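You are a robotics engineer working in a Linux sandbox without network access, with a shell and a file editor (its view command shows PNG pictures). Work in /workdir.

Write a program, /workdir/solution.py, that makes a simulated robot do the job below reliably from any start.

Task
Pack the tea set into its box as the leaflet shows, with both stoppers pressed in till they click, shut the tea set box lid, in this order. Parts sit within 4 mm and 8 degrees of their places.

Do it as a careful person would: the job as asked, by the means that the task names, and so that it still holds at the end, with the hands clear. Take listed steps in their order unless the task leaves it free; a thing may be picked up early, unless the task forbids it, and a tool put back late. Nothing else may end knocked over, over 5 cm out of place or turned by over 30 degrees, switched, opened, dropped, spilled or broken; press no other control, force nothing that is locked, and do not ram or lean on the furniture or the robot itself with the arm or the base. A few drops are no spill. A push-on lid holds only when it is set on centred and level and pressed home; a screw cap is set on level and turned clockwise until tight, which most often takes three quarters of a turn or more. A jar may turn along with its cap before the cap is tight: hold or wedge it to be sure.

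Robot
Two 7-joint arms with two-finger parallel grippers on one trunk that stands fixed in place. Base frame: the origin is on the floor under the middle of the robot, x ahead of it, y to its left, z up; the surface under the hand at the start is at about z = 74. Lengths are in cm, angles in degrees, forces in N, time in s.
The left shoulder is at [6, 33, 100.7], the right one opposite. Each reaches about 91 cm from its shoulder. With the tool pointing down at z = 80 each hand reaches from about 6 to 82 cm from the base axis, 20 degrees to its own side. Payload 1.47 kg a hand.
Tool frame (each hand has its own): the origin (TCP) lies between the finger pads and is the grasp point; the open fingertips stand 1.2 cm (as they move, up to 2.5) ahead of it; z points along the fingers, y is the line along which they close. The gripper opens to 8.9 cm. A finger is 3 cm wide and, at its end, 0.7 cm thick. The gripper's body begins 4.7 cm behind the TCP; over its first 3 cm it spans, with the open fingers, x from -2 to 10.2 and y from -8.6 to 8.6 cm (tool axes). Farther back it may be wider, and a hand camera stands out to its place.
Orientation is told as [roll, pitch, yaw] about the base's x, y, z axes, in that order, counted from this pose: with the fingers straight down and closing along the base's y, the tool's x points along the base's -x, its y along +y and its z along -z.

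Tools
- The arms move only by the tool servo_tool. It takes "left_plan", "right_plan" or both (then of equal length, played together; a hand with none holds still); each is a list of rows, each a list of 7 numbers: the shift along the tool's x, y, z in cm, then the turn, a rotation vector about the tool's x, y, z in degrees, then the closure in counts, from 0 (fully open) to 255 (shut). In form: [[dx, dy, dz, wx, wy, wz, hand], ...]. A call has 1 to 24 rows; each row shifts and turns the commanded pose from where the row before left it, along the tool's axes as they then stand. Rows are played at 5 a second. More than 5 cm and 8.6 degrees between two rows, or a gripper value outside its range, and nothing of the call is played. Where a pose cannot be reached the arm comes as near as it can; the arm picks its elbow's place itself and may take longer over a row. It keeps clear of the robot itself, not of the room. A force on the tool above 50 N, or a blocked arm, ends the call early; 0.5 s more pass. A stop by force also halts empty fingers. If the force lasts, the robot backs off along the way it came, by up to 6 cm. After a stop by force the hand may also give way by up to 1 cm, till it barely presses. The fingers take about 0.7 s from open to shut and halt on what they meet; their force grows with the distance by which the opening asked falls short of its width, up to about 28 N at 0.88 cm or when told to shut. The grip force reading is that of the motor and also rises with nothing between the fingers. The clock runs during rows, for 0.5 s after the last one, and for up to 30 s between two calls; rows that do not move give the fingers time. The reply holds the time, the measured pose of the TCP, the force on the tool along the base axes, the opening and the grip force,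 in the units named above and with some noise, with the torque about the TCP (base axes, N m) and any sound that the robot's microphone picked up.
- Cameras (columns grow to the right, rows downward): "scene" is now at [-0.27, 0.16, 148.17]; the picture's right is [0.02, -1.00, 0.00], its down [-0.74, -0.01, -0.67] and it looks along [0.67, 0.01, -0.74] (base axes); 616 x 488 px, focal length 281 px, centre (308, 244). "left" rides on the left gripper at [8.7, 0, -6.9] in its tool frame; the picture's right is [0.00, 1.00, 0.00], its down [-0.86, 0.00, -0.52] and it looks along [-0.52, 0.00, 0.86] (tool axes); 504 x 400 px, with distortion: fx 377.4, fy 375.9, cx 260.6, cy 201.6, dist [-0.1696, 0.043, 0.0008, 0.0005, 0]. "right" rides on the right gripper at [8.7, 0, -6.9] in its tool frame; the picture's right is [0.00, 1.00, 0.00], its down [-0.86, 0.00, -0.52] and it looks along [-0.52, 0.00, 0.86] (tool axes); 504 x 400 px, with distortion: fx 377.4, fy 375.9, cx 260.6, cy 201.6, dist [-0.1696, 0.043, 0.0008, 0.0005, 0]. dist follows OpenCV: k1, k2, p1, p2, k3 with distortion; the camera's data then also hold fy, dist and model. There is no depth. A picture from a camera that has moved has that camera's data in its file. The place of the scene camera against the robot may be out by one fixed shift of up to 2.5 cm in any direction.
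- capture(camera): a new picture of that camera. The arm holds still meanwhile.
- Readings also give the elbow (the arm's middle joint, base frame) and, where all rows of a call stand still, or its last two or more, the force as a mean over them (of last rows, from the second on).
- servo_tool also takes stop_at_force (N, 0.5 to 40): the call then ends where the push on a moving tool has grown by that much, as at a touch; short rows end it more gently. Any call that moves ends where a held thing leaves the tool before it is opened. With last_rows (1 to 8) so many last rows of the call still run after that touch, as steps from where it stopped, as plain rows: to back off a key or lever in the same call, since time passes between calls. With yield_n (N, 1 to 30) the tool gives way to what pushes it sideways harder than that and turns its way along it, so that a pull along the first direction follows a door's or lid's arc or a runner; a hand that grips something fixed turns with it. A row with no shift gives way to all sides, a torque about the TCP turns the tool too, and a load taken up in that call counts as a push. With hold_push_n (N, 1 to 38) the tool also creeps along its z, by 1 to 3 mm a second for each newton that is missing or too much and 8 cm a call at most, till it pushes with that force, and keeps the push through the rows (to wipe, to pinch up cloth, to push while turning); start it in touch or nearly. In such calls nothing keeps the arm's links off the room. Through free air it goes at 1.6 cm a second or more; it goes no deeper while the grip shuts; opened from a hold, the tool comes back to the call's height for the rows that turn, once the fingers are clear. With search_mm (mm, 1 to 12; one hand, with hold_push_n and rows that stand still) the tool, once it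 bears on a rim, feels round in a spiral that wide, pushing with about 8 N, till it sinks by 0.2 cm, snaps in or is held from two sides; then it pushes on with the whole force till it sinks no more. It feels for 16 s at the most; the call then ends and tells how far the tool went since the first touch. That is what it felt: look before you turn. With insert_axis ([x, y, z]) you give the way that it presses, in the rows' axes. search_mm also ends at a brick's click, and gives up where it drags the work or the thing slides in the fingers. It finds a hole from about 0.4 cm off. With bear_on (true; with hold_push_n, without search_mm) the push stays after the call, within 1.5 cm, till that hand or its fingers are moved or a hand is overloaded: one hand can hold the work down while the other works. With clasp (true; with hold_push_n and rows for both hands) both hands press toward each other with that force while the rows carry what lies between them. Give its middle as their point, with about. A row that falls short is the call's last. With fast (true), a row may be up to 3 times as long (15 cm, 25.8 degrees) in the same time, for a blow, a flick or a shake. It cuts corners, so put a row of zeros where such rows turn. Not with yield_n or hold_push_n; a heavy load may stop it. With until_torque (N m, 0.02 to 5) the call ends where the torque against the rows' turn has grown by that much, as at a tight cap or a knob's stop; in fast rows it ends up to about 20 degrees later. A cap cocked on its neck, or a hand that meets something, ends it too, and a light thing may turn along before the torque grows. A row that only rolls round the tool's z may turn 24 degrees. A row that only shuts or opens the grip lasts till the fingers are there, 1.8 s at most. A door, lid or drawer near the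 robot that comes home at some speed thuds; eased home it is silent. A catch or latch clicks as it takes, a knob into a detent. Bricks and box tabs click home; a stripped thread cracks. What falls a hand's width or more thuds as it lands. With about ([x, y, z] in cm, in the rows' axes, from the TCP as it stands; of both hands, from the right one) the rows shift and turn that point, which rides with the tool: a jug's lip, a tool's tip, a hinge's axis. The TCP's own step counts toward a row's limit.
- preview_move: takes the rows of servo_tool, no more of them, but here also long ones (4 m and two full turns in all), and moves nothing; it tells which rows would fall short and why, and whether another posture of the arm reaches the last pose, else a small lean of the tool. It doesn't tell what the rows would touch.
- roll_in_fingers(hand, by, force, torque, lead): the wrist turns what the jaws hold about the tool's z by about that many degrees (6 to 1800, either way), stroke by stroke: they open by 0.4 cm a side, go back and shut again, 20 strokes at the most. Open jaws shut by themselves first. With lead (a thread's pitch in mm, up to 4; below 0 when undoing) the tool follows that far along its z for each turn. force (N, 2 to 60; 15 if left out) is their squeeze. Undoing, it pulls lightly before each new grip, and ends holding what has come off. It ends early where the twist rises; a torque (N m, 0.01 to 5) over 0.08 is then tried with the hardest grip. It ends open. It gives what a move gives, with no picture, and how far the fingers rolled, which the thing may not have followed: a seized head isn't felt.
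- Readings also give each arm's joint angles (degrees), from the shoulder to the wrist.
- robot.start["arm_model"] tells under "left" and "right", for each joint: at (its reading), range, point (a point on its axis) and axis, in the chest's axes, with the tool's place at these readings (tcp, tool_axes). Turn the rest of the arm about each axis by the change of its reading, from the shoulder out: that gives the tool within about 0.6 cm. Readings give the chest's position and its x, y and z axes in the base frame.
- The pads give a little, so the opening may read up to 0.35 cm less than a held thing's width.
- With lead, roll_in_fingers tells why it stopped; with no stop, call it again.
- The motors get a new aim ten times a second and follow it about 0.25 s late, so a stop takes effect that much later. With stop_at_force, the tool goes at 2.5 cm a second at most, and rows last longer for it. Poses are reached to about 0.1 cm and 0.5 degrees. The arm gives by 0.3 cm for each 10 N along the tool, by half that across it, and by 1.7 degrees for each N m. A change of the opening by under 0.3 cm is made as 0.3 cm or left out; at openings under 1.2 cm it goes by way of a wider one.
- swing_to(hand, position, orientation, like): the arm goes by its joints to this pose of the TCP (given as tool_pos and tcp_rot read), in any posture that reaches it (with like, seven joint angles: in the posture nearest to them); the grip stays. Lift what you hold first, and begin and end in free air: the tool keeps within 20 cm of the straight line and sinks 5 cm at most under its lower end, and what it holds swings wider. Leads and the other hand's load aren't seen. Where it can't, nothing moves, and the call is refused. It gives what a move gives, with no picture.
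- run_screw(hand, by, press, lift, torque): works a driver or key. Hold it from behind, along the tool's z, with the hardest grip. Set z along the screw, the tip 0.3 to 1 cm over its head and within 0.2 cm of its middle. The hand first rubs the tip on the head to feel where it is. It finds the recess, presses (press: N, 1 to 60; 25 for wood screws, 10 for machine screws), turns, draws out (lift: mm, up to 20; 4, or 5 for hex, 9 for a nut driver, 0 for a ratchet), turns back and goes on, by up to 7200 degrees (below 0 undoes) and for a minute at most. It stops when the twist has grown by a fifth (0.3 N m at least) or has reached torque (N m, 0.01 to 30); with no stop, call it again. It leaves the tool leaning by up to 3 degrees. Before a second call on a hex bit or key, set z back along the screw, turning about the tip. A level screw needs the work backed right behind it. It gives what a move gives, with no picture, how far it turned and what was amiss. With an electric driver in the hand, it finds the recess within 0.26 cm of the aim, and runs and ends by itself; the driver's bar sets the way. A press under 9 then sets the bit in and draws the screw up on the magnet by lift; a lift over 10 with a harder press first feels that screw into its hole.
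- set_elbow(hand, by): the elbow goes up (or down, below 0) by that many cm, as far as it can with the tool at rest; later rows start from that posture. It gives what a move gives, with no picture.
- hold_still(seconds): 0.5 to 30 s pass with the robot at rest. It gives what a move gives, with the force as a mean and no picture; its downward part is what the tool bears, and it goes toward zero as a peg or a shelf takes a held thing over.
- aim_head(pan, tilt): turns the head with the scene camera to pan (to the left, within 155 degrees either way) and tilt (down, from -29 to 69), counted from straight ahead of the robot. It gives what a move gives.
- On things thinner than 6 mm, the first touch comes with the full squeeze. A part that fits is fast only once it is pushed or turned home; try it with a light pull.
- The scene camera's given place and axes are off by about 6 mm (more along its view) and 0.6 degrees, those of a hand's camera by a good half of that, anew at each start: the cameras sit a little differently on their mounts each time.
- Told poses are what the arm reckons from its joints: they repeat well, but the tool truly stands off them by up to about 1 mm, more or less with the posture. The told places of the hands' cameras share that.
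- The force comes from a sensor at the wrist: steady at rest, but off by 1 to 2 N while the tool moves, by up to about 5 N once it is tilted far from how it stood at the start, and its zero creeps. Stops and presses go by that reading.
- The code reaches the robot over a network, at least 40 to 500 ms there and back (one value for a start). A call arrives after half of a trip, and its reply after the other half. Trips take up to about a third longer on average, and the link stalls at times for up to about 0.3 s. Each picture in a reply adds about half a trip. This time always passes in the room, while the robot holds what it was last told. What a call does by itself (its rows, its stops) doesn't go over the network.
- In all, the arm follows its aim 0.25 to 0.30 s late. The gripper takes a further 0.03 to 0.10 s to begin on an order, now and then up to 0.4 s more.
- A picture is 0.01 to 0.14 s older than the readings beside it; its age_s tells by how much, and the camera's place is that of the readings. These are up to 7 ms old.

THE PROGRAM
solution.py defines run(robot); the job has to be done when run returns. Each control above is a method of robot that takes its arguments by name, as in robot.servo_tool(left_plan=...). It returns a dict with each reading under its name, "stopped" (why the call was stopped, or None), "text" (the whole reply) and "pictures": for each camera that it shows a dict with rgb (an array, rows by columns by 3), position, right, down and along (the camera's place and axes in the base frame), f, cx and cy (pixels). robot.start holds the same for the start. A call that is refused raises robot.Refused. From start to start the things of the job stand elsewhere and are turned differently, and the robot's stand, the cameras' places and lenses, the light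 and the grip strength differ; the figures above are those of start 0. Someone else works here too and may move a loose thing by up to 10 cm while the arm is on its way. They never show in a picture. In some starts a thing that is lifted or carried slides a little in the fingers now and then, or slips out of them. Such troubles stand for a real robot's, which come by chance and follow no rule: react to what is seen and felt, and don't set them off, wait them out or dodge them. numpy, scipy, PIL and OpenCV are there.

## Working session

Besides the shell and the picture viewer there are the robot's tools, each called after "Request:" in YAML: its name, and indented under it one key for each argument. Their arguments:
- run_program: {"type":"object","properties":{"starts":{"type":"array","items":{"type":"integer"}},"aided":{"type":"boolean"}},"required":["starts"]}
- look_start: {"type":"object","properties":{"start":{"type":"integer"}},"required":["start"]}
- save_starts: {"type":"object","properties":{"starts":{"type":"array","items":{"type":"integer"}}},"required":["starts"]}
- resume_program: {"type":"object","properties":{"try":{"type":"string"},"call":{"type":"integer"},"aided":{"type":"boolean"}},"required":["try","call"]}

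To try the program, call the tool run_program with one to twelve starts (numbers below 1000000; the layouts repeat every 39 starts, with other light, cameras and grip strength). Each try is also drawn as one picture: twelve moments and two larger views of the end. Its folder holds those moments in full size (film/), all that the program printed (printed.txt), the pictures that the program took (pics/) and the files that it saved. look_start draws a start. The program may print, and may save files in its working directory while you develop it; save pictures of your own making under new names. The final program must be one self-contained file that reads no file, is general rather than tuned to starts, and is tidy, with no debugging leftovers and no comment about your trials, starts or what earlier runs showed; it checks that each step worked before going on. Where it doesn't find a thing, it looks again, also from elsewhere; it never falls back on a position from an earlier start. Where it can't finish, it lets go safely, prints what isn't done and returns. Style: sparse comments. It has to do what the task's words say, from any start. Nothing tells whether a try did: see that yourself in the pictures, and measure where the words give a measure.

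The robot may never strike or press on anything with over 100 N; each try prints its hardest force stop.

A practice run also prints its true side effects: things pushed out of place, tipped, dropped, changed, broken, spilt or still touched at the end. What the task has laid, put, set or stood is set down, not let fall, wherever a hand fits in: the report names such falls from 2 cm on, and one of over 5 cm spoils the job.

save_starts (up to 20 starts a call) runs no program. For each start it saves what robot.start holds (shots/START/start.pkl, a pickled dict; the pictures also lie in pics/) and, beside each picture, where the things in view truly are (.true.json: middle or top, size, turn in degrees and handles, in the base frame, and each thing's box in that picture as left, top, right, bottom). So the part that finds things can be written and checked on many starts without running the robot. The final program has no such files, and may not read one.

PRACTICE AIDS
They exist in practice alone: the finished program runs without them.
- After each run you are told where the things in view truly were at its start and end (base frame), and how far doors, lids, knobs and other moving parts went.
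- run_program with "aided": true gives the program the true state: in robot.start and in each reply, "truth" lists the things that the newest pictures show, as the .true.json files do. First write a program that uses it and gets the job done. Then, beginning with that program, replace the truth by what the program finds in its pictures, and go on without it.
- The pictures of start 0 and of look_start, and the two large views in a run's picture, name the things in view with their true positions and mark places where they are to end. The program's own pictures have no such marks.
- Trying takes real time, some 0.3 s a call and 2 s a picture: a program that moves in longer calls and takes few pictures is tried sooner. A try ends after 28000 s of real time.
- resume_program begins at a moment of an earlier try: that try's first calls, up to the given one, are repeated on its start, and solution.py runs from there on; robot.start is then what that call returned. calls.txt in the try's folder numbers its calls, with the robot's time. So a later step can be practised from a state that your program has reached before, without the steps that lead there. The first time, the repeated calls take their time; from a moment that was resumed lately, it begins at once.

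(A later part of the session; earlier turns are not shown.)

Request:
run_program:
  starts: [248,253,254,256,257,258,259,260,261,262,263,264]
  aided: true

```text
start 248: the program ran to its end; ended at 1243 s after 700 calls; force stops 0; side effects: none; picture: runs/068_start248/film.png
truly, at the start (base frame, cm): tea set box middle [60.0, 14.0, 75.8], turned -90.0 degrees; celadon pot middle [81.3, 32.4, 76.4], turned -18.0 degrees; celadon pot lid middle [64.6, 38.9, 75.4], turned -103.0 degrees; celadon pitcher middle [58.3, -30.5, 76.6], turned 64.0 degrees; celadon strainer middle [79.5, -26.0, 75.2], turned -6.0 degrees; small caddy middle [73.4, 49.0, 76.5], turned -104.0 degrees; small caddy middle [47.0, -27.7, 76.5], turned -89.0 degrees; celadon cup middle [47.6, 39.6, 75.5], turned -77.0 degrees; celadon cup middle [54.5, 49.8, 75.5], turned 134.0 degrees; celadon cup middle [44.1, 23.9, 75.5], turned -5.0 degrees; celadon cup middle [44.3, -4.2, 75.5], turned 11.0 degrees; celadon cup middle [56.1, -20.0, 75.5], turned 73.0 degrees; celadon cup middle [43.2, 7.4, 75.5], turned 14.0 degrees; clay tea pet middle [56.3, 39.5, 75.4], turned -159.0 degrees; clay lid rest middle [62.3, -9.6, 75.3], turned 176.0 degrees; bamboo scoop middle [80.0, -9.2, 74.7], turned -92.0 degrees
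truly, at the end (base frame, cm): tea set box middle [59.8, 14.1, 75.8], turned -91.0 degrees; celadon pot middle [81.3, 32.4, 76.4], turned -18.0 degrees; celadon pot lid middle [64.6, 38.9, 75.4], turned -103.0 degrees; tea set box lid middle [59.8, 14.1, 81.1], turned to -0.0 degrees (shut 0.0, open 108.0); cup box middle [50.5, -44.5, 76.2], turned -87.0 degrees; tea brick middle [60.0, -44.5, 75.3], turned -87.0 degrees; sample tin middle [69.5, -44.5, 76.2], turned -90.0 degrees
truly, parts that move: tea set box lid turns from 0 (shut) to 108 (open) degrees: -0 at the start, -0 to 108 on the way, -0 at the end
[175] Setback: the lid got away from the hand
[199] Setback: the lid got away from the hand
[248] Setback: the lid got away from the hand
[299] Setback: the lid got away from the hand
[322] Setback: the lid got away from the hand
[370] Setback: the lid got away from the hand
[389] Setback: the lid got away from the hand
[412] Setback: the lid got away from the hand
[671] Setback: no grip for the pot
[699] Setback: the lid got away from the hand
aborted
calls 700 pics 103 cpu 75

start 253: the program ran to its end; ended at 820 s after 489 calls; force stops 0; side effects: none; picture: runs/068_start253/film.png
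truly, at the start (base frame, cm): tea set box middle [58.6, 5.0, 75.8], turned 175.0 degrees; celadon pot middle [68.5, 27.1, 76.4], turned 50.0 degrees; celadon pot lid middle [35.1, 17.6, 75.4], turned -37.0 degrees; celadon strainer middle [70.0, -27.4, 75.2], turned 69.0 degrees; small caddy middle [50.5, 37.5, 76.5], turned -88.0 degrees; small caddy middle [45.6, -37.8, 76.5], turned -17.0 degrees; celadon cup middle [42.8, 25.4, 75.5], turned 105.0 degrees; celadon cup middle [36.4, 34.7, 75.5], turned -114.0 degrees; celadon cup middle [57.1, 27.4, 75.5], turned 142.0 degrees; celadon cup middle [43.2, -20.7, 75.5], turned 32.0 degrees; celadon cup middle [35.4, -17.1, 75.5], turned -90.0 degrees; clay tea pet middle [46.6, 44.6, 75.4], turned 7.0 degrees; clay lid rest middle [42.8, -11.8, 75.3], turned 135.0 degrees; bamboo scoop middle [58.1, -37.7, 74.7], turned 144.0 degrees; caddy stopper middle [39.9, 45.1, 75.1], turned -156.0 degrees; caddy stopper middle [35.5, -32.8, 75.1], turned 64.0 degrees
truly, at the end (base frame, cm): tea set box middle [58.5, 4.9, 75.8], turned 175.0 degrees; celadon pot middle [61.7, -1.2, 77.2], turned 176.0 degrees; celadon pot lid middle [61.0, -1.1, 80.0], turned 175.0 degrees; celadon pitcher middle [52.0, -0.5, 77.4], turned 175.0 degrees; celadon strainer middle [51.9, -0.5, 80.2], turned 64.0 degrees; small caddy middle [71.6, -2.2, 77.3], turned -108.0 degrees; small caddy middle [44.5, 0.2, 77.3], turned -21.0 degrees; bamboo scoop middle [58.1, 6.3, 77.5], turned 175.0 degrees; caddy stopper middle [71.6, -2.2, 80.1], turned -161.0 degrees; caddy stopper middle [44.5, 0.2, 80.1], turned 60.0 degrees; tea set box lid middle [58.5, 5.0, 81.1], turned to -0.0 degrees (shut 0.0, open 108.0); cup box middle [40.5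, -54.5, 76.2], turned -87.0 degrees; tea brick middle [50.0, -54.5, 75.3], turned -87.0 degrees
truly, parts that move: tea set box lid turns from 0 (shut) to 108 (open) degrees: -0 at the start, -0 to -0 on the way, -0 at the end
[489] The tea set is packed and the lid is shut.
calls 489 pics 81 cpu 58

start 254: the program ran to its end; ended at 662 s after 445 calls; force stops 0; side effects: none; picture: runs/068_start254/film.png
truly, at the start (base frame, cm): tea set box middle [56.2, 6.4, 75.8], turned -175.0 degrees; celadon pot middle [82.6, 29.8, 76.4], turned -79.0 degrees; celadon pot lid middle [73.2, 27.4, 75.4], turned -147.0 degrees; celadon pitcher middle [56.4, -18.8, 76.6], turned 148.0 degrees; celadon strainer middle [66.5, -25.8, 75.2], turned -8.0 degrees; small caddy middle [50.5, 45.6, 76.5], turned 63.0 degrees; small caddy middle [40.8, -36.8, 76.5], turned -83.0 degrees; celadon cup middle [49.1, 28.3, 75.5], turned -72.0 degrees; celadon cup middle [60.4, 27.1, 75.5], turned 67.0 degrees; celadon cup middle [38.8, 29.4, 75.5], turned -44.0 degrees; celadon cup middle [57.3, -34.1, 75.5], turned -89.0 degrees; celadon cup middle [45.0, -29.0, 75.5], turned -162.0 degrees; celadon cup middle [43.0, -19.7, 75.5], turned -65.0 degrees; clay tea pet middle [42.5, 38.6, 75.4], turned 94.0 degrees; clay lid rest middle [67.3, -40.4, 75.3], turned -107.0 degrees; bamboo scoop middle [75.1, -22.3, 74.7], turned -96.0 degrees
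truly, at the end (base frame, cm): tea set box middle [56.1, 6.4, 75.8], turned -175.0 degrees; celadon pot middle [60.2, 0.6, 77.2], turned -175.0 degrees; celadon pot lid middle [59.6, 0.8, 80.0], turned -176.0 degrees; celadon pitcher middle [50.5, -0.1, 77.4], turned -173.0 degrees; celadon strainer middle [50.7, -0.2, 80.2], turned 3.0 degrees; small caddy middle [70.4, 1.7, 77.3], turned 54.0 degrees; small caddy middle [43.1, -0.9, 77.3], turned -73.0 degrees; celadon cup middle [64.3, 14.2, 77.4], turned 104.0 degrees; celadon cup middle [58.4, 13.7, 77.4], turned -39.0 degrees; celadon cup middle [46.7, 12.6, 77.4], turned -79.0 degrees; celadon cup middle [52.5, 13.2, 77.4], turned -157.0 degrees; clay lid rest middle [44.1, 6.1, 77.5], turned -147.0 degrees; bamboo scoop middle [55.5, 7.6, 77.5], turned -175.0 degrees; caddy stopper middle [70.4, 1.7, 80.1], turned -131.0 degrees; caddy stopper middle [43.1, -0.9, 80.1], turned -94.0 degrees; tea set box lid middle [56.1, 6.4, 81.1], turned to -0.0 degrees (shut 0.0, open 108.0)
truly, parts that move: tea set box lid turns from 0 (shut) to 108 (open) degrees: -0 at the start, -0 to -0 on the way, -0 at the end
[86] Setback: the black caddy is not where it was seen
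[445] The tea set is packed and the lid is shut.
calls 445 pics 76 cpu 40

start 256: the program ran to its end; ended at 772 s after 441 calls; force stops 0; side effects: none; picture: runs/068_start256/film.png
truly, at the start (base frame, cm): tea set box middle [45.8, -6.7, 75.8], turned -89.0 degrees; celadon pot middle [55.9, 29.2, 76.4], turned -87.0 degrees; celadon pot lid middle [64.0, 11.6, 75.4], turned -23.0 degrees; celadon pitcher middle [57.7, -30.6, 76.6], turned -115.0 degrees; celadon strainer middle [59.3, -53.0, 75.2], turned 169.0 degrees; small caddy middle [47.0, 29.7, 76.5], turned 86.0 degrees; small caddy middle [41.3, -42.7, 76.5], turned -32.0 degrees; celadon cup middle [33.2, 16.9, 75.5], turned 169.0 degrees; celadon cup middle [73.1, 14.8, 75.5], turned -54.0 degrees; celadon cup middle [42.9, 16.2, 75.5], turned 82.0 degrees; celadon cup middle [29.1, -16.2, 75.5], turned 147.0 degrees; celadon cup middle [50.4, -48.7, 75.5], turned -17.0 degrees; celadon cup middle [36.7, -50.9, 75.5], turned 92.0 degrees; clay tea pet middle [32.5, 30.7, 75.4], turned -51.0 degrees; clay lid rest middle [44.2, -32.3, 75.3], turned 3.0 degrees; bamboo scoop middle [65.8, -35.1, 74.7], turned 78.0 degrees
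truly, at the end (base frame, cm): tea set box middle [45.8, -6.7, 75.8], turned -89.0 degrees; small caddy middle [52.2, -20.1, 77.3], turned -31.0 degrees; celadon cup middle [39.0, -21.3, 77.4], turned -67.0 degrees; celadon cup middle [39.1, -15.6, 77.4], turned -14.0 degrees; clay lid rest middle [45.2, -18.6, 77.5], turned 4.0 degrees; tea set box lid middle [45.8, -6.7, 81.1], turned to -0.0 degrees (shut 0.0, open 108.0); cup box middle [35.5, -64.5, 76.2], turned -87.0 degrees; tea brick middle [45.0, -64.5, 75.3], turned -87.0 degrees
truly, parts that move: tea set box lid turns from 0 (shut) to 108 (open) degrees: -0 at the start, -0 to -0 on the way, -0 at the end
[441] The tea set is packed and the lid is shut.
calls 441 pics 79 cpu 56

start 257: the program ran to its end; ended at 817 s after 498 calls; force stops 0; side effects: none; picture: runs/068_start257/film.png
truly, at the start (base frame, cm): tea set box middle [45.4, 9.2, 75.8], turned -89.0 degrees; celadon pot middle [65.2, 44.0, 76.4], turned -42.0 degrees; celadon pot lid middle [41.8, 44.2, 75.4], turned -95.0 degrees; celadon strainer middle [39.0, -38.6, 75.2], turned 82.0 degrees; small caddy middle [51.3, 41.1, 76.5], turned 87.0 degrees; small caddy middle [65.0, -10.2, 76.5], turned 14.0 degrees; celadon cup middle [40.7, 35.4, 75.5], turned -80.0 degrees; celadon cup middle [28.8, 30.3, 75.5], turned 153.0 degrees; celadon cup middle [29.6, -2.2, 75.5], turned -2.0 degrees; celadon cup middle [41.8, -17.8, 75.5], turned 68.0 degrees; celadon cup middle [51.4, -35.2, 75.5], turned -92.0 degrees; clay tea pet middle [32.9, 47.9, 75.4], turned -165.0 degrees; clay lid rest middle [40.9, -26.7, 75.3], turned 114.0 degrees; bamboo scoop middle [56.1, -27.7, 74.7], turned -168.0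 degrees; caddy stopper middle [28.1, 20.0, 75.1], turned -46.0 degrees; caddy stopper middle [53.7, -17.7, 75.1], turned -75.0 degrees
truly, at the end (base frame, cm): tea set box middle [45.5, 9.2, 75.8], turned -89.0 degrees; celadon pot middle [51.3, 12.9, 77.2], turned -89.0 degrees; celadon pot lid middle [51.3, 12.3, 80.0], turned -89.0 degrees; celadon pitcher middle [51.6, 3.3, 77.4], turned -89.0 degrees; celadon strainer middle [51.8, 3.3, 80.2], turned 82.0 degrees; small caddy middle [51.1, 22.9, 77.3], turned 57.0 degrees; small caddy middle [51.7, -4.4, 77.3], turned 15.0 degrees; celadon cup middle [38.1, 23.7, 77.4], turned -78.0 degrees; celadon cup middle [38.3, 6.2, 77.4], turned 123.0 degrees; celadon cup middle [38.2, 17.9, 77.4], turned 74.0 degrees; celadon cup middle [38.3, 12.1, 77.4], turned 84.0 degrees; celadon cup middle [38.4, 0.4, 77.4], turned -91.0 degrees; bamboo scoop middle [44.2, 8.7, 77.5], turned -89.0 degrees; caddy stopper middle [51.1, 22.9, 80.1], turned -45.0 degrees; caddy stopper middle [51.7, -4.4, 80.1], turned -75.0 degrees; tea set box lid middle [45.4, 9.2, 81.1], turned to -0.0 degrees (shut 0.0, open 108.0)
truly, parts that move: tea set box lid turns from 0 (shut) to 108 (open) degrees: -0 at the start, -0 to -0 on the way, -0 at the end
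[123] Setback: the right hand did not arrive: stopped (right hand): the held thing left the tool; the commanded pose is now the measured one
[498] The tea set is packed and the lid is shut.
calls 498 pics 86 cpu 71

start 258: the program ran to its end; ended at 589 s after 404 calls; force stops 0; side effects: none; picture: runs/068_start258/film.png
truly, at the start (base frame, cm): tea set box middle [62.7, 1.0, 75.8], turned -85.0 degrees; celadon pot middle [61.3, 31.9, 76.4], turned -39.0 degrees; celadon pot lid middle [41.8, 6.2, 75.4], turned 20.0 degrees; celadon pitcher middle [27.0, -11.7, 76.6], turned -51.0 degrees; celadon strainer middle [59.3, -27.3, 75.2], turned -121.0 degrees; small caddy middle [48.5, 33.5, 76.5], turned -21.0 degrees; small caddy middle [35.7, -30.8, 76.5], turned 80.0 degrees; celadon cup middle [37.4, 25.1, 75.5], turned 90.0 degrees; celadon cup middle [26.6, 25.4, 75.5], turned 81.0 degrees; celadon cup middle [26.1, 34.2, 75.5], turned -108.0 degrees; celadon cup middle [37.7, -19.0, 75.5], turned 162.0 degrees; celadon cup middle [25.3, -33.3, 75.5], turned 101.0 degrees; celadon cup middle [33.4, 1.1, 75.5], turned -112.0 degrees; clay tea pet middle [43.3, 13.6, 75.4], turned 96.0 degrees; clay lid rest middle [24.5, -1.6, 75.3], turned -79.0 degrees; bamboo scoop middle [55.8, -44.8, 74.7], turned -38.0 degrees
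truly, at the end (base frame, cm): tea set box middle [62.8, 0.9, 75.8], turned -85.0 degrees; celadon pot middle [68.3, 4.9, 77.2], turned -85.0 degrees; celadon pot lid middle [68.5, 4.3, 80.0], turned -85.0 degrees; celadon pitcher middle [69.3, -4.6, 77.4], turned -84.0 degrees; celadon strainer middle [69.4, -4.7, 80.2], turned -101.0 degrees; small caddy middle [67.7, 15.0, 77.3], turned -53.0 degrees; small caddy middle [70.0, -12.3, 77.3], turned 71.0 degrees; bamboo scoop middle [61.4, 0.4, 77.5], turned -86.0 degrees; caddy stopper middle [67.7, 15.0, 80.1], turned -153.0 degrees; caddy stopper middle [70.0, -12.3, 80.1], turned -41.0 degrees; tea set box lid middle [62.7, 0.9, 81.1], turned to -0.0 degrees (shut 0.0, open 108.0); cup box middle [30.5, -59.5, 76.2], turned -87.0 degrees; tea brick middle [40.0, -59.5, 75.3], turned -87.0 degrees; sample tin middle [49.5, -59.5, 76.2], turned -90.0 degrees
truly, parts that move: tea set box lid turns from 0 (shut) to 108 (open) degrees: -0 at the start, -0 to -0 on the way, -0 at the end
[70] Setback: the white caddy is not where it was seen
[404] The tea set is packed and the lid is shut.
calls 404 pics 77 cpu 42

start 259: the program ran to its end; ended at 849 s after 555 calls; force stops 0; side effects: none; picture: runs/068_start259/film.png
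truly, at the start (base frame, cm): tea set box middle [60.0, 4.0, 75.8], turned -90.0 degrees; celadon pot middle [86.0, 34.3, 76.4], turned -166.0 degrees; celadon pot lid middle [52.8, 41.2, 75.4], turned -78.0 degrees; celadon pitcher middle [50.2, -23.3, 76.6], turned -149.0 degrees; celadon strainer middle [62.7, -25.0, 75.2], turned 20.0 degrees; small caddy middle [42.8, 14.6, 76.5], turned -7.0 degrees; small caddy middle [47.0, -41.6, 76.5], turned 118.0 degrees; celadon cup middle [56.7, 27.8, 75.5], turned 43.0 degrees; celadon cup middle [72.6, 37.7, 75.5], turned 9.0 degrees; celadon cup middle [43.1, 38.6, 75.5], turned -51.0 degrees; celadon cup middle [80.8, -17.7, 75.5], turned -84.0 degrees; celadon cup middle [73.4, -40.0, 75.5], turned 0.0 degrees; celadon cup middle [64.6, -34.5, 75.5], turned -167.0 degrees; clay tea pet middle [59.2, 40.0, 75.4], turned 164.0 degrees; clay lid rest middle [57.8, -36.8, 75.3], turned 74.0 degrees; bamboo scoop middle [88.2, -11.7, 74.7], turned 90.0 degrees
truly, at the end (base frame, cm): tea set box middle [60.1, 4.0, 75.8], turned -90.0 degrees; celadon pot middle [66.1, 7.5, 77.2], turned -90.0 degrees; celadon pot lid middle [66.0, 7.0, 80.0], turned -89.0 degrees; celadon pitcher middle [66.1, -2.1, 77.4], turned -89.0 degrees; celadon strainer middle [66.1, -2.0, 80.2], turned 36.0 degrees; small caddy middle [66.0, 17.9, 77.3], turned 9.0 degrees; small caddy middle [66.1, -9.6, 77.3], turned 149.0 degrees; bamboo scoop middle [58.8, 3.5, 77.5], turned 90.0 degrees; caddy stopper middle [66.0, 17.9, 80.1], turned -21.0 degrees; caddy stopper middle [66.1, -9.6, 80.1], turned -138.0 degrees; tea set box lid middle [60.0, 4.0, 81.1], turned to -0.0 degrees (shut 0.0, open 108.0); cup box middle [50.5, -54.5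, 76.2], turned -87.0 degrees
truly, parts that move: tea set box lid turns from 0 (shut) to 108 (open) degrees: -0 at the start, -0 to -0 on the way, -0 at the end
[96] Setback: the black caddy is not where it was seen
[321] Setback: the scoop cannot be reached
[555] The tea set is packed and the lid is shut.
calls 555 pics 100 cpu 65

start 260: the program ran to its end; ended at 896 s after 481 calls; force stops 0; side effects: none; picture: runs/068_start260/film.png
truly, at the start (base frame, cm): tea set box middle [72.0, -0.9, 75.8], turned -91.0 degrees; celadon pot middle [72.7, 32.4, 76.4], turned 60.0 degrees; celadon pot lid middle [51.9, 8.3, 75.4], turned 6.0 degrees; celadon pitcher middle [60.0, -42.8, 76.6], turned 7.0 degrees; celadon strainer middle [41.3, -28.8, 75.2], turned 16.0 degrees; small caddy middle [61.5, 31.1, 76.5], turned 119.0 degrees; small caddy middle [61.2, -33.9, 76.5], turned -179.0 degrees; celadon cup middle [55.7, 22.3, 75.5], turned 107.0 degrees; celadon cup middle [47.4, 29.3, 75.5], turned 150.0 degrees; celadon cup middle [46.0, 20.4, 75.5], turned 134.0 degrees; celadon cup middle [46.3, -37.9, 75.5], turned -33.0 degrees; celadon cup middle [44.8, 4.0, 75.5], turned -101.0 degrees; celadon cup middle [55.6, -23.3, 75.5], turned 76.0 degrees; clay tea pet middle [52.1, 39.6, 75.4], turned 109.0 degrees; clay lid rest middle [73.2, -44.9, 75.3], turned 102.0 degrees; bamboo scoop middle [74.7, -32.3, 74.7], turned -110.0 degrees
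truly, at the end (base frame, cm): tea set box middle [71.6, -1.1, 75.8], turned -90.0 degrees; celadon pot middle [77.5, 2.7, 77.2], turned -90.0 degrees; celadon pot lid middle [77.5, 1.9, 80.0], turned -90.0 degrees; celadon pitcher middle [77.7, -7.1, 77.4], turned -89.0 degrees; small caddy middle [77.5, 12.6, 77.3], turned 90.0 degrees; caddy stopper middle [77.5, 12.6, 80.1], turned 163.0 degrees; tea set box lid middle [71.5, -1.1, 81.1], turned to -0.0 degrees (shut 0.0, open 108.0); cup box middle [50.5, -59.5, 76.2], turned -87.0 degrees
truly, parts that move: tea set box lid turns from 0 (shut) to 108 (open) degrees: -0 at the start, -0 to -0 on the way, -0 at the end
[481] The tea set is packed and the lid is shut.
calls 481 pics 89 cpu 48

start 261: the program ran to its end; ended at 1464 s after 873 calls; force stops 0; side effects: none; picture: runs/068_start261/film.png
truly, at the start (base frame, cm): tea set box middle [43.8, 7.7, 75.8], turned -86.0 degrees; celadon pot middle [52.7, 45.9, 76.4], turned -97.0 degrees; celadon pot lid middle [37.1, 37.1, 75.4], turned -90.0 degrees; celadon strainer middle [60.9, -24.3, 75.2], turned 178.0 degrees; small caddy middle [43.8, 38.5, 76.5], turned 178.0 degrees; small caddy middle [51.2, -25.5, 76.5], turned -152.0 degrees; celadon cup middle [42.5, 47.6, 75.5], turned 67.0 degrees; celadon cup middle [27.6, 34.0, 75.5], turned -33.0 degrees; celadon cup middle [23.2, 4.2, 75.5], turned -115.0 degrees; celadon cup middle [28.4, -35.4, 75.5], turned -35.0 degrees; celadon cup middle [23.1, -12.0, 75.5], turned -171.0 degrees; clay tea pet middle [24.7, 49.0, 75.4], turned 146.0 degrees; clay lid rest middle [42.3, -19.6, 75.3], turned -112.0 degrees; bamboo scoop middle [50.4, -38.9, 74.7], turned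 -121.0 degrees; caddy stopper middle [33.0, -17.1, 75.1], turned 103.0 degrees; tea set box lid middle [61.7, 8.9, 87.3], turned to 108.0 degrees (shut 0.0, open 108.0)
truly, at the end (base frame, cm): tea set box middle [43.8, 7.6, 75.8], turned -86.0 degrees; celadon pot middle [49.5, 11.5, 77.2], turned -83.0 degrees; celadon pot lid middle [49.6, 10.8, 80.0], turned -87.0 degrees; celadon pitcher middle [50.1, 1.9, 77.4], turned -87.0 degrees; celadon strainer middle [50.2, 1.8, 80.2], turned -179.0 degrees; small caddy middle [48.8, 21.7, 77.3], turned -163.0 degrees; small caddy middle [50.7, -5.7, 77.3], turned -164.0 degrees; celadon cup middle [42.5, 47.6, 75.5], turned 67.0 degrees; celadon cup middle [55.0, 36.1, 75.5], turned 47.0 degrees; celadon cup middle [27.6, 34.0, 75.5], turned -33.0 degrees; celadon cup middle [23.2, 4.2, 75.5], turned -115.0 degrees; celadon cup middle [28.4, -35.4, 75.5], turned -35.0 degrees; celadon cup middle [23.1, -12.0, 75.5], turned -171.0 degrees; clay tea pet middle [24.7, 49.0, 75.4], turned 146.0 degrees; clay lid rest middle [43.7, -4.5, 77.5], turned -108.0 degrees; bamboo scoop middle [42.5, 7.2, 77.9], turned -86.0 degrees
truly, parts that move: tea set box lid turns from 0 (shut) to 108 (open) degrees: 108 at the start, 108 to 108 on the way, 108 at the end
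[446] Setback: the black stopper is not where it was seen
[520] Setback: the black stopper is not where it was seen
[539] Setback: the black stopper is not where it was seen
[600] Setback: the black stopper is not where it was seen
[658] Setback: the black stopper is not where it was seen
[719] Setback: the black stopper is not where it was seen
[784] Setback: the black stopper is not where it was seen
[863] Setback: the scoop does not sit well
aborted
calls 873 pics 150 cpu 135

start 262: the program ran to its end; ended at 642 s after 420 calls; force stops 0; side effects: none; picture: runs/068_start262/film.png
truly, at the start (base frame, cm): tea set box middle [45.9, -6.6, 75.8], turned -93.0 degrees; celadon pot middle [60.2, 23.6, 76.4], turned 110.0 degrees; celadon pot lid middle [49.2, 19.2, 75.4], turned 99.0 degrees; celadon pitcher middle [56.3, -34.0, 76.6], turned -176.0 degrees; celadon strainer middle [54.1, -43.5, 75.2], turned -98.0 degrees; small caddy middle [47.8, 32.0, 76.5], turned 163.0 degrees; small caddy middle [30.6, -51.8, 76.5], turned 70.0 degrees; celadon cup middle [29.1, 11.2, 75.5], turned 103.0 degrees; celadon cup middle [38.2, 30.8, 75.5], turned 87.0 degrees; celadon cup middle [29.6, 20.7, 75.5], turned 65.0 degrees; celadon cup middle [32.5, -39.8, 75.5], turned 117.0 degrees; celadon cup middle [39.7, -49.3, 75.5], turned -31.0 degrees; celadon cup middle [36.8, -31.1, 75.5], turned -24.0 degrees; clay tea pet middle [29.9, 31.3, 75.4], turned 114.0 degrees; clay lid rest middle [58.8, -51.4, 75.3], turned -93.0 degrees; bamboo scoop middle [64.9, -36.1, 74.7], turned -91.0 degrees
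truly, at the end (base frame, cm): tea set box middle [45.9, -6.6, 75.8], turned -93.0 degrees; celadon pot middle [52.0, -3.3, 77.2], turned -92.0 degrees; celadon pot lid middle [52.1, -4.0, 80.0], turned -91.0 degrees; celadon pitcher middle [51.5, -13.0, 77.4], turned -92.0 degrees; celadon strainer middle [51.6, -13.0, 80.2], turned -101.0 degrees; small caddy middle [51.3, -20.7, 77.3], turned 67.0 degrees; celadon cup middle [38.1, -20.9, 77.4], turned 42.0 degrees; celadon cup middle [38.4, -15.2, 77.4], turned 84.0 degrees; celadon cup middle [39.0, -3.3, 77.4], turned 77.0 degrees; celadon cup middle [38.7, -9.3, 77.4], turned 144.0 degrees; clay lid rest middle [44.4, -18.6, 77.5], turned -81.0 degrees; bamboo scoop middle [44.6, -7.1, 77.5], turned -92.0 degrees; caddy stopper middle [51.3, -20.7, 80.1], turned -37.0 degrees; tea set box lid middle [45.9, -6.6, 81.1], turned to -0.0 degrees (shut 0.0, open 108.0); cup box middle [35.5, -64.5, 76.2], turned -87.0 degrees; tea brick middle [45.0, -64.5, 75.3], turned -87.0 degrees
truly, parts that move: tea set box lid turns from 0 (shut) to 108 (open) degrees: -0 at the start, -0 to -0 on the way, -0 at the end
[305] Setback: the cup is not where it was seen
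[420] The tea set is packed and the lid is shut.
calls 420 pics 80 cpu 47

start 263: the program ran to its end; ended at 621 s after 402 calls; force stops 0; side effects: none; picture: runs/068_start263/film.png
truly, at the start (base frame, cm): tea set box middle [50.0, -1.0, 75.8], turned -90.0 degrees; celadon pot middle [73.7, 30.4, 76.4], turned 27.0 degrees; celadon pot lid middle [69.4, 21.0, 75.4], turned -92.0 degrees; celadon pitcher middle [53.7, -26.4, 76.6], turned 78.0 degrees; celadon strainer middle [62.2, -29.5, 75.2], turned 101.0 degrees; small caddy middle [34.4, 12.3, 76.5], turned -9.0 degrees; small caddy middle [46.8, -40.8, 76.5], turned 178.0 degrees; celadon cup middle [57.6, 33.7, 75.5], turned 164.0 degrees; celadon cup middle [45.2, 35.5, 75.5], turned -124.0 degrees; celadon cup middle [37.8, 22.4, 75.5], turned 1.0 degrees; celadon cup middle [33.9, 0.2, 75.5], turned 86.0 degrees; celadon cup middle [42.8, -32.9, 75.5], turned 91.0 degrees; celadon cup middle [33.2, -23.2, 75.5], turned 64.0 degrees; clay tea pet middle [35.6, 35.7, 75.4], turned 147.0 degrees; clay lid rest middle [36.7, -42.9, 75.3], turned 101.0 degrees; bamboo scoop middle [58.1, -46.2, 74.7], turned -172.0 degrees
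truly, at the end (base frame, cm): tea set box middle [50.0, -1.0, 75.8], turned -90.0 degrees; celadon pitcher middle [56.0, -7.1, 77.4], turned -90.0 degrees; small caddy middle [56.1, -14.7, 77.3], turned 178.0 degrees; celadon cup middle [42.9, 2.0, 77.4], turned 16.0 degrees; celadon cup middle [43.0, -3.9, 77.4], turned 116.0 degrees; celadon cup middle [42.9, -15.5, 77.4], turned 91.0 degrees; celadon cup middle [42.9, -9.7, 77.4], turned 79.0 degrees; clay lid rest middle [49.1, -13.0, 77.5], turned 101.0 degrees; bamboo scoop middle [48.8, -1.5, 77.5], turned -90.0 degrees; caddy stopper middle [56.1, -14.7, 80.1], turned -94.0 degrees; tea set box lid middle [50.0, -1.0, 81.1], turned to -0.0 degrees (shut 0.0, open 108.0); cup box middle [40.5, -59.5, 76.2], turned -87.0 degrees; tea brick middle [50.0, -59.5, 75.3], turned -87.0 degrees
truly, parts that move: tea set box lid turns from 0 (shut) to 108 (open) degrees: -0 at the start, -0 to -0 on the way, -0 at the end
[125] Setback: the pot is not where it was seen
[402] The tea set is packed and the lid is shut.
calls 402 pics 75 cpu 44

start 264: the program ran to its end; ended at 581 s after 395 calls; force stops 0; side effects: none; picture: runs/068_start264/film.png
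truly, at the start (base frame, cm): tea set box middle [58.1, -1.0, 75.8], turned -95.0 degrees; celadon pot middle [73.7, 31.2, 76.4], turned -111.0 degrees; celadon pot lid middle [41.8, 36.4, 75.4], turned 150.0 degrees; celadon pitcher middle [62.2, -27.2, 76.6], turned -43.0 degrees; celadon strainer middle [70.6, -46.9, 75.2], turned -173.0 degrees; small caddy middle [62.8, 36.1, 76.5], turned 65.0 degrees; small caddy middle [39.8, -45.2, 76.5], turned -76.0 degrees; celadon cup middle [50.6, 23.4, 75.5], turned 92.0 degrees; celadon cup middle [61.8, 22.8, 75.5], turned 85.0 degrees; celadon cup middle [42.1, 28.5, 75.5], turned 100.0 degrees; celadon cup middle [40.2, -17.0, 75.5], turned 26.0 degrees; celadon cup middle [41.5, -36.5, 75.5], turned 20.0 degrees; celadon cup middle [43.7, -27.6, 75.5], turned 143.0 degrees; clay tea pet middle [49.9, 37.5, 75.4], turned 168.0 degrees; clay lid rest middle [54.1, -48.4, 75.3], turned -148.0 degrees; bamboo scoop middle [72.2, -27.9, 74.7], turned 77.0 degrees
truly, at the end (base frame, cm): tea set box middle [58.1, -1.0, 75.8], turned -95.0 degrees; celadon pot middle [64.5, 2.0, 77.2], turned -95.0 degrees; celadon pitcher middle [63.5, -7.6, 77.4], turned -97.0 degrees; small caddy middle [63.0, -15.2, 77.3], turned -81.0 degrees; celadon cup middle [51.7, 8.3, 77.4], turned 101.0 degrees; celadon cup middle [51.3, 2.5, 77.4], turned 109.0 degrees; celadon cup middle [50.9, -3.3, 77.4], turned 37.0 degrees; celadon cup middle [50.2, -9.1, 77.4], turned 137.0 degrees; clay lid rest middle [56.1, -12.9, 77.5], turned -154.0 degrees; bamboo scoop middle [56.7, -1.5, 77.5], turned 85.0 degrees; tea set box lid middle [58.0, -1.0, 81.1], turned to -0.0 degrees (shut 0.0, open 108.0); cup box middle [45.5, -59.5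, 76.2], turned -87.0 degrees
truly, parts that move: tea set box lid turns from 0 (shut) to 108 (open) degrees: -0 at the start, -0 to -0 on the way, -0 at the end
[395] The tea set is packed and the lid is shut.
calls 395 pics 71 cpu 42
```

```bash
cd /workdir/dev; sh tr.sh 068_start248 158 202 200 | grep -v "swing_along"; sed -n '/^    def lead_lid/,/^    def swing_lid/p' ../src/g_job.py >/dev/null
```

```text
160 PIC 33 right sight_lid>look>look
 ## follow_lid 108 106.75 [60.18 14.04] -90.2
161 318 r take_lid>align>line 3 [75.33 14. 102.82] [-0.1 63.9 179.5] F [1.2 -1.4 -2.2] o 4.77 0.1 
162 320 r lower_lid>take_lid>line 7 [77.61 13.97 101.68] [0. 63.8 179.6] F [1. -0.9 -2.6] o 4.77 0.1 
163 322 r lower_lid>take_lid>grip 1 [77.61 14.01 101.73] [-0.1 63.9 179.7] F [0.5 -1.6 -2.] o 3.15 14.0 
164 324 r lower_lid>swing_lid>lead_lid 3 [74.57 14.01 102.57] [-0.1 63.9 179.7] F [1.7 -1.5 -2.4] o 3.19 13.5 
165 325 r lower_lid>swing_lid>lead_lid 3 [71.46 14. 102.97] [-0.3 63.9 179.5] F [1.5 -0.9 -1.9] o 3.19 13.4 
166 327 r lower_lid>swing_lid>lead_lid 3 [68.32 14.01 102.97] [-0.2 63.9 179.5] F [1.7 -2.9 -1.1] o 3.19 13.9 
167 328 r lower_lid>swing_lid>lead_lid 3 [65.18 14.03 102.52] [-0.1 63.9 179.6] F [1.5 -3.5 -1.8] o 3.19 13.3 
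168 330 r lower_lid>swing_lid>lead_lid 3 [62.11 14.02 101.62] [-0.2 63.8 179.6] F [1.7 -2.3 -3.1] o 3.19 13.0 
169 331 r lower_lid>swing_lid>lead_lid 3 [59.38 14.04 100.42] [0.2 61.2 179.9] F [1.2 -1.8 -3.4] o 3.19 13.6 
170 333 r lower_lid>swing_lid>lead_lid 3 [56.72 14.01 98.82] [0.3 60.3 -179.9] F [2.3 -0.4 -4.2] o 3.19 13.1 
171 334 r lower_lid>swing_lid>lead_lid 3 [54.28 14.01 96.84] [0.2 60.2 179.9] F [1.4 -2.4 -3.] o 3.19 13.2 
172 336 r lower_lid>swing_lid>lead_lid 3 [52.17 14. 94.52] [0.3 59.9 180.] F [2.6 -1. -3.6] o 3.19 13.6 
173 337 r lower_lid>swing_lid>lead_lid 3 [50.18 14.14 91.98] [0.3 59.8 -179.9] F [-0.6 -1.1 -1.7] o 2.56 0.1 STOP row 3 (right hand): the held thing left the tool; the commanded pose is now the
174 338 r check_lid>let_lid_go>grip 1 [50.2 14.11 92.02] [0.3 59.8 180.] F [1.3 -1.3 -2.1] o 4.83 0.0 heard: thud 
175 340 r check_lid>let_lid_go>line 5 [46.71 14.07 94.04] [0.3 59.9 -180.] F [1.1 -1.3 -2.1] o 4.83 0.0 
!! Setback: the lid got away from the hand
180 PIC 34 scene bring_lid_to>check_box>look_from_head
 ## check_box (0, ([60.18, 14.04]), -90.21499332674576)
181 351 l travel>go>grip 1 [27.94 48.05 112.02] [0.1 10. -170.2] F [0. 0.1 0.] o 4.83 0.1 
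185 PIC 35 left sight_lid>look>look
186 359 l take_lid>align>line 3 [45.68 14.08 82.04] [-0.1 15.8 -180.] F [0.2 0.1 0.1] o 4.83 0.0 
187 361 l raise_lid>take_lid>line 7 [46.42 14.08 79.6] [-0.1 15.8 180.] F [0.2 0.2 0.3] o 4.83 0.0 
188 363 l raise_lid>take_lid>grip 1 [46.41 14.07 79.61] [-0.1 15.8 179.9] F [0. 0.3 0.1] o 3.19 13.4 
189 364 l raise_lid>swing_lid>lead_lid 3 [46.63 14.06 82.8] [-0.1 15.8 179.9] F [0.3 0.4 -0.8] o 3.19 14.1 
190 366 l raise_lid>swing_lid>lead_lid 3 [47.33 14.08 85.96] [-0.1 15.9 179.8] F [-1. -0.3 -0.7] o 3.19 14.1 
191 367 l raise_lid>swing_lid>lead_lid 3 [48.46 14.08 88.98] [-0.1 15.8 179.8] F [-1.2 2.1 -0.2] o 3.19 13.6 
192 369 l raise_lid>swing_lid>lead_lid 3 [49.96 14.08 91.79] [-0.1 16. 179.7] F [1. -1.1 -1.5] o 3.19 13.5 
193 370 l raise_lid>swing_lid>lead_lid 3 [51.93 14.08 94.45] [-0.1 16. 179.8] F [0.1 0.9 -0.8] o 3.19 13.8 
194 372 l raise_lid>swing_lid>lead_lid 3 [54.14 14.09 96.67] [-0.1 15.9 179.8] F [1.4 -0.6 -2.5] o 3.19 13.3 
195 373 l raise_lid>swing_lid>lead_lid 3 [56.75 14.06 98.6] [-0.2 15.9 179.8] F [1.5 1.1 -2.9] o 3.19 13.8 
196 375 l raise_lid>swing_lid>lead_lid 3 [59.55 14.06 100.13] [0.1 17. 179.9] F [1.1 0. -2.8] o 3.19 13.4 
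197 376 l raise_lid>swing_lid>lead_lid 3 [62.4 14.1 101.31] [-0.1 19.5 179.8] F [-0.2 0.2 0.1] o 2.56 0.0 STOP row 3 (left hand): the held thing left the tool; the commanded pose is now the 
198 378 l check_lid>let_lid_go>grip 1 [62.39 14.12 101.28] [-0.1 19.5 179.8] F [0.1 0.3 0.1] o 4.77 0.1 heard: thud 
199 380 l check_lid>let_lid_go>line 5 [61.02 14.11 105.1] [-0.1 19.6 179.7] F [-0.2 0.2 0.2] o 4.77 0.1 
!! Setback: the lid got away from the hand
201 PIC 36 scene bring_lid_to>check_box>look_from_head
 ## check_box (0, ([60.18, 14.04]), -90.21499332674576)
```

```bash
cd /workdir/dev; python3 sumrun.py 068; ./py fin.py 068; cat ../src/g_job.py | wc -l
```

```text
248(14) 699 calls: 173 LEFT TOOL | 174 thud | 175! lid got away from the hand | 197 LEFT TOOL | 198 thud | 199! lid got away from the hand | 246 LEFT TOOL | 246 thud | 248! lid got away from the hand | 297 LEFT TOOL | 297 thud | 299! lid got away from the hand | 320 LEFT TOOL | 322 thud | 322! lid got away from the hand | 368 LEFT TOOL | 368 thud | 370! lid got away from the hand | 387 LEFT TOOL | 388 thud | 389! lid got away from the hand | 410 LEFT TOOL | 412! lid got away from the hand | 671! Setback: no grip for the pot | 697 LEFT TOOL | 697 thud | 699! lid got away from the hand
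253(19) 489 calls: 
254(20) 445 calls: 86! black caddy is not where it was seen | 166 sit pot True [0.24, 0.17, 0.06] y-1 t0
256(22) 441 calls: 
257(23) 498 calls: 123 LEFT TOOL | 123! right hand did not arrive: stopped (right hand): the h | 123 LEFT TOOL | 469 sit cup True [0.17, 0.26, 0.02] y0 t3
258(24) 404 calls: 70! white caddy is not where it was seen | 103 rim black caddy | 157 sit pot True [0.26, -0.17, -0.02] y0 t0
259(25) 555 calls: 96! black caddy is not where it was seen | 321! scoop cannot be reached
260(26) 481 calls: 143 rim white caddy
261(27) 871 calls: 256 sit pot True [0.35, -0.05, 0.01] y3 t0 | 446! black stopper is not where it was seen | 520! black stopper is not where it was seen | 539! black stopper is not where it was seen | 600! black stopper is not where it was seen | 658! black stopper is not where it was seen | 719! black stopper is not where it was seen | 784! black stopper is not where it was seen | 863 sit scoop False [-0.18, -0.02, 0.34] y1 t3 | 863! scoop does not sit well
262(28) 420 calls: 235 rim lid rest | 240 rim lid rest | 305! cup is not where it was seen
263(29) 402 calls: 125! pot is not where it was seen
264(30) 395 calls: 
068_start248 103 unseen ['pot', 'white stopper', 'pot lid'] worst 0.18 
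068_start253 81 unseen [] worst 0.24 
068_start254 76 unseen [] worst 0.28 
068_start256 79 unseen ['white stopper'] worst 0.21 
068_start257 86 unseen [] worst 0.31 cup@83 [0.17 0.26 0.03] y0 t3
068_start258 77 unseen [] worst 0.28 
068_start259 100 unseen [] worst 0.27 
068_start260 89 unseen [] worst 0.36 strainer@88 [-0.28  0.17 -0.02] y0 t0 | cup@87 [ 0.22 -0.28  0.03] y0 t0 | cup@87 [0.21 0.21 0.03] y0 t0
068_start261 150 unseen ['black stopper', 'tea pet', 'cup', 'cup', 'cup', 'cup', 'cup', 'cup'] worst 0.47 scoop@149 [-0.18 -0.02  0.43] y0 t3
068_start262 80 unseen [] worst 0.20 
068_start263 75 unseen [] worst 0.14 
068_start264 71 unseen [] worst 0.30 
771
```

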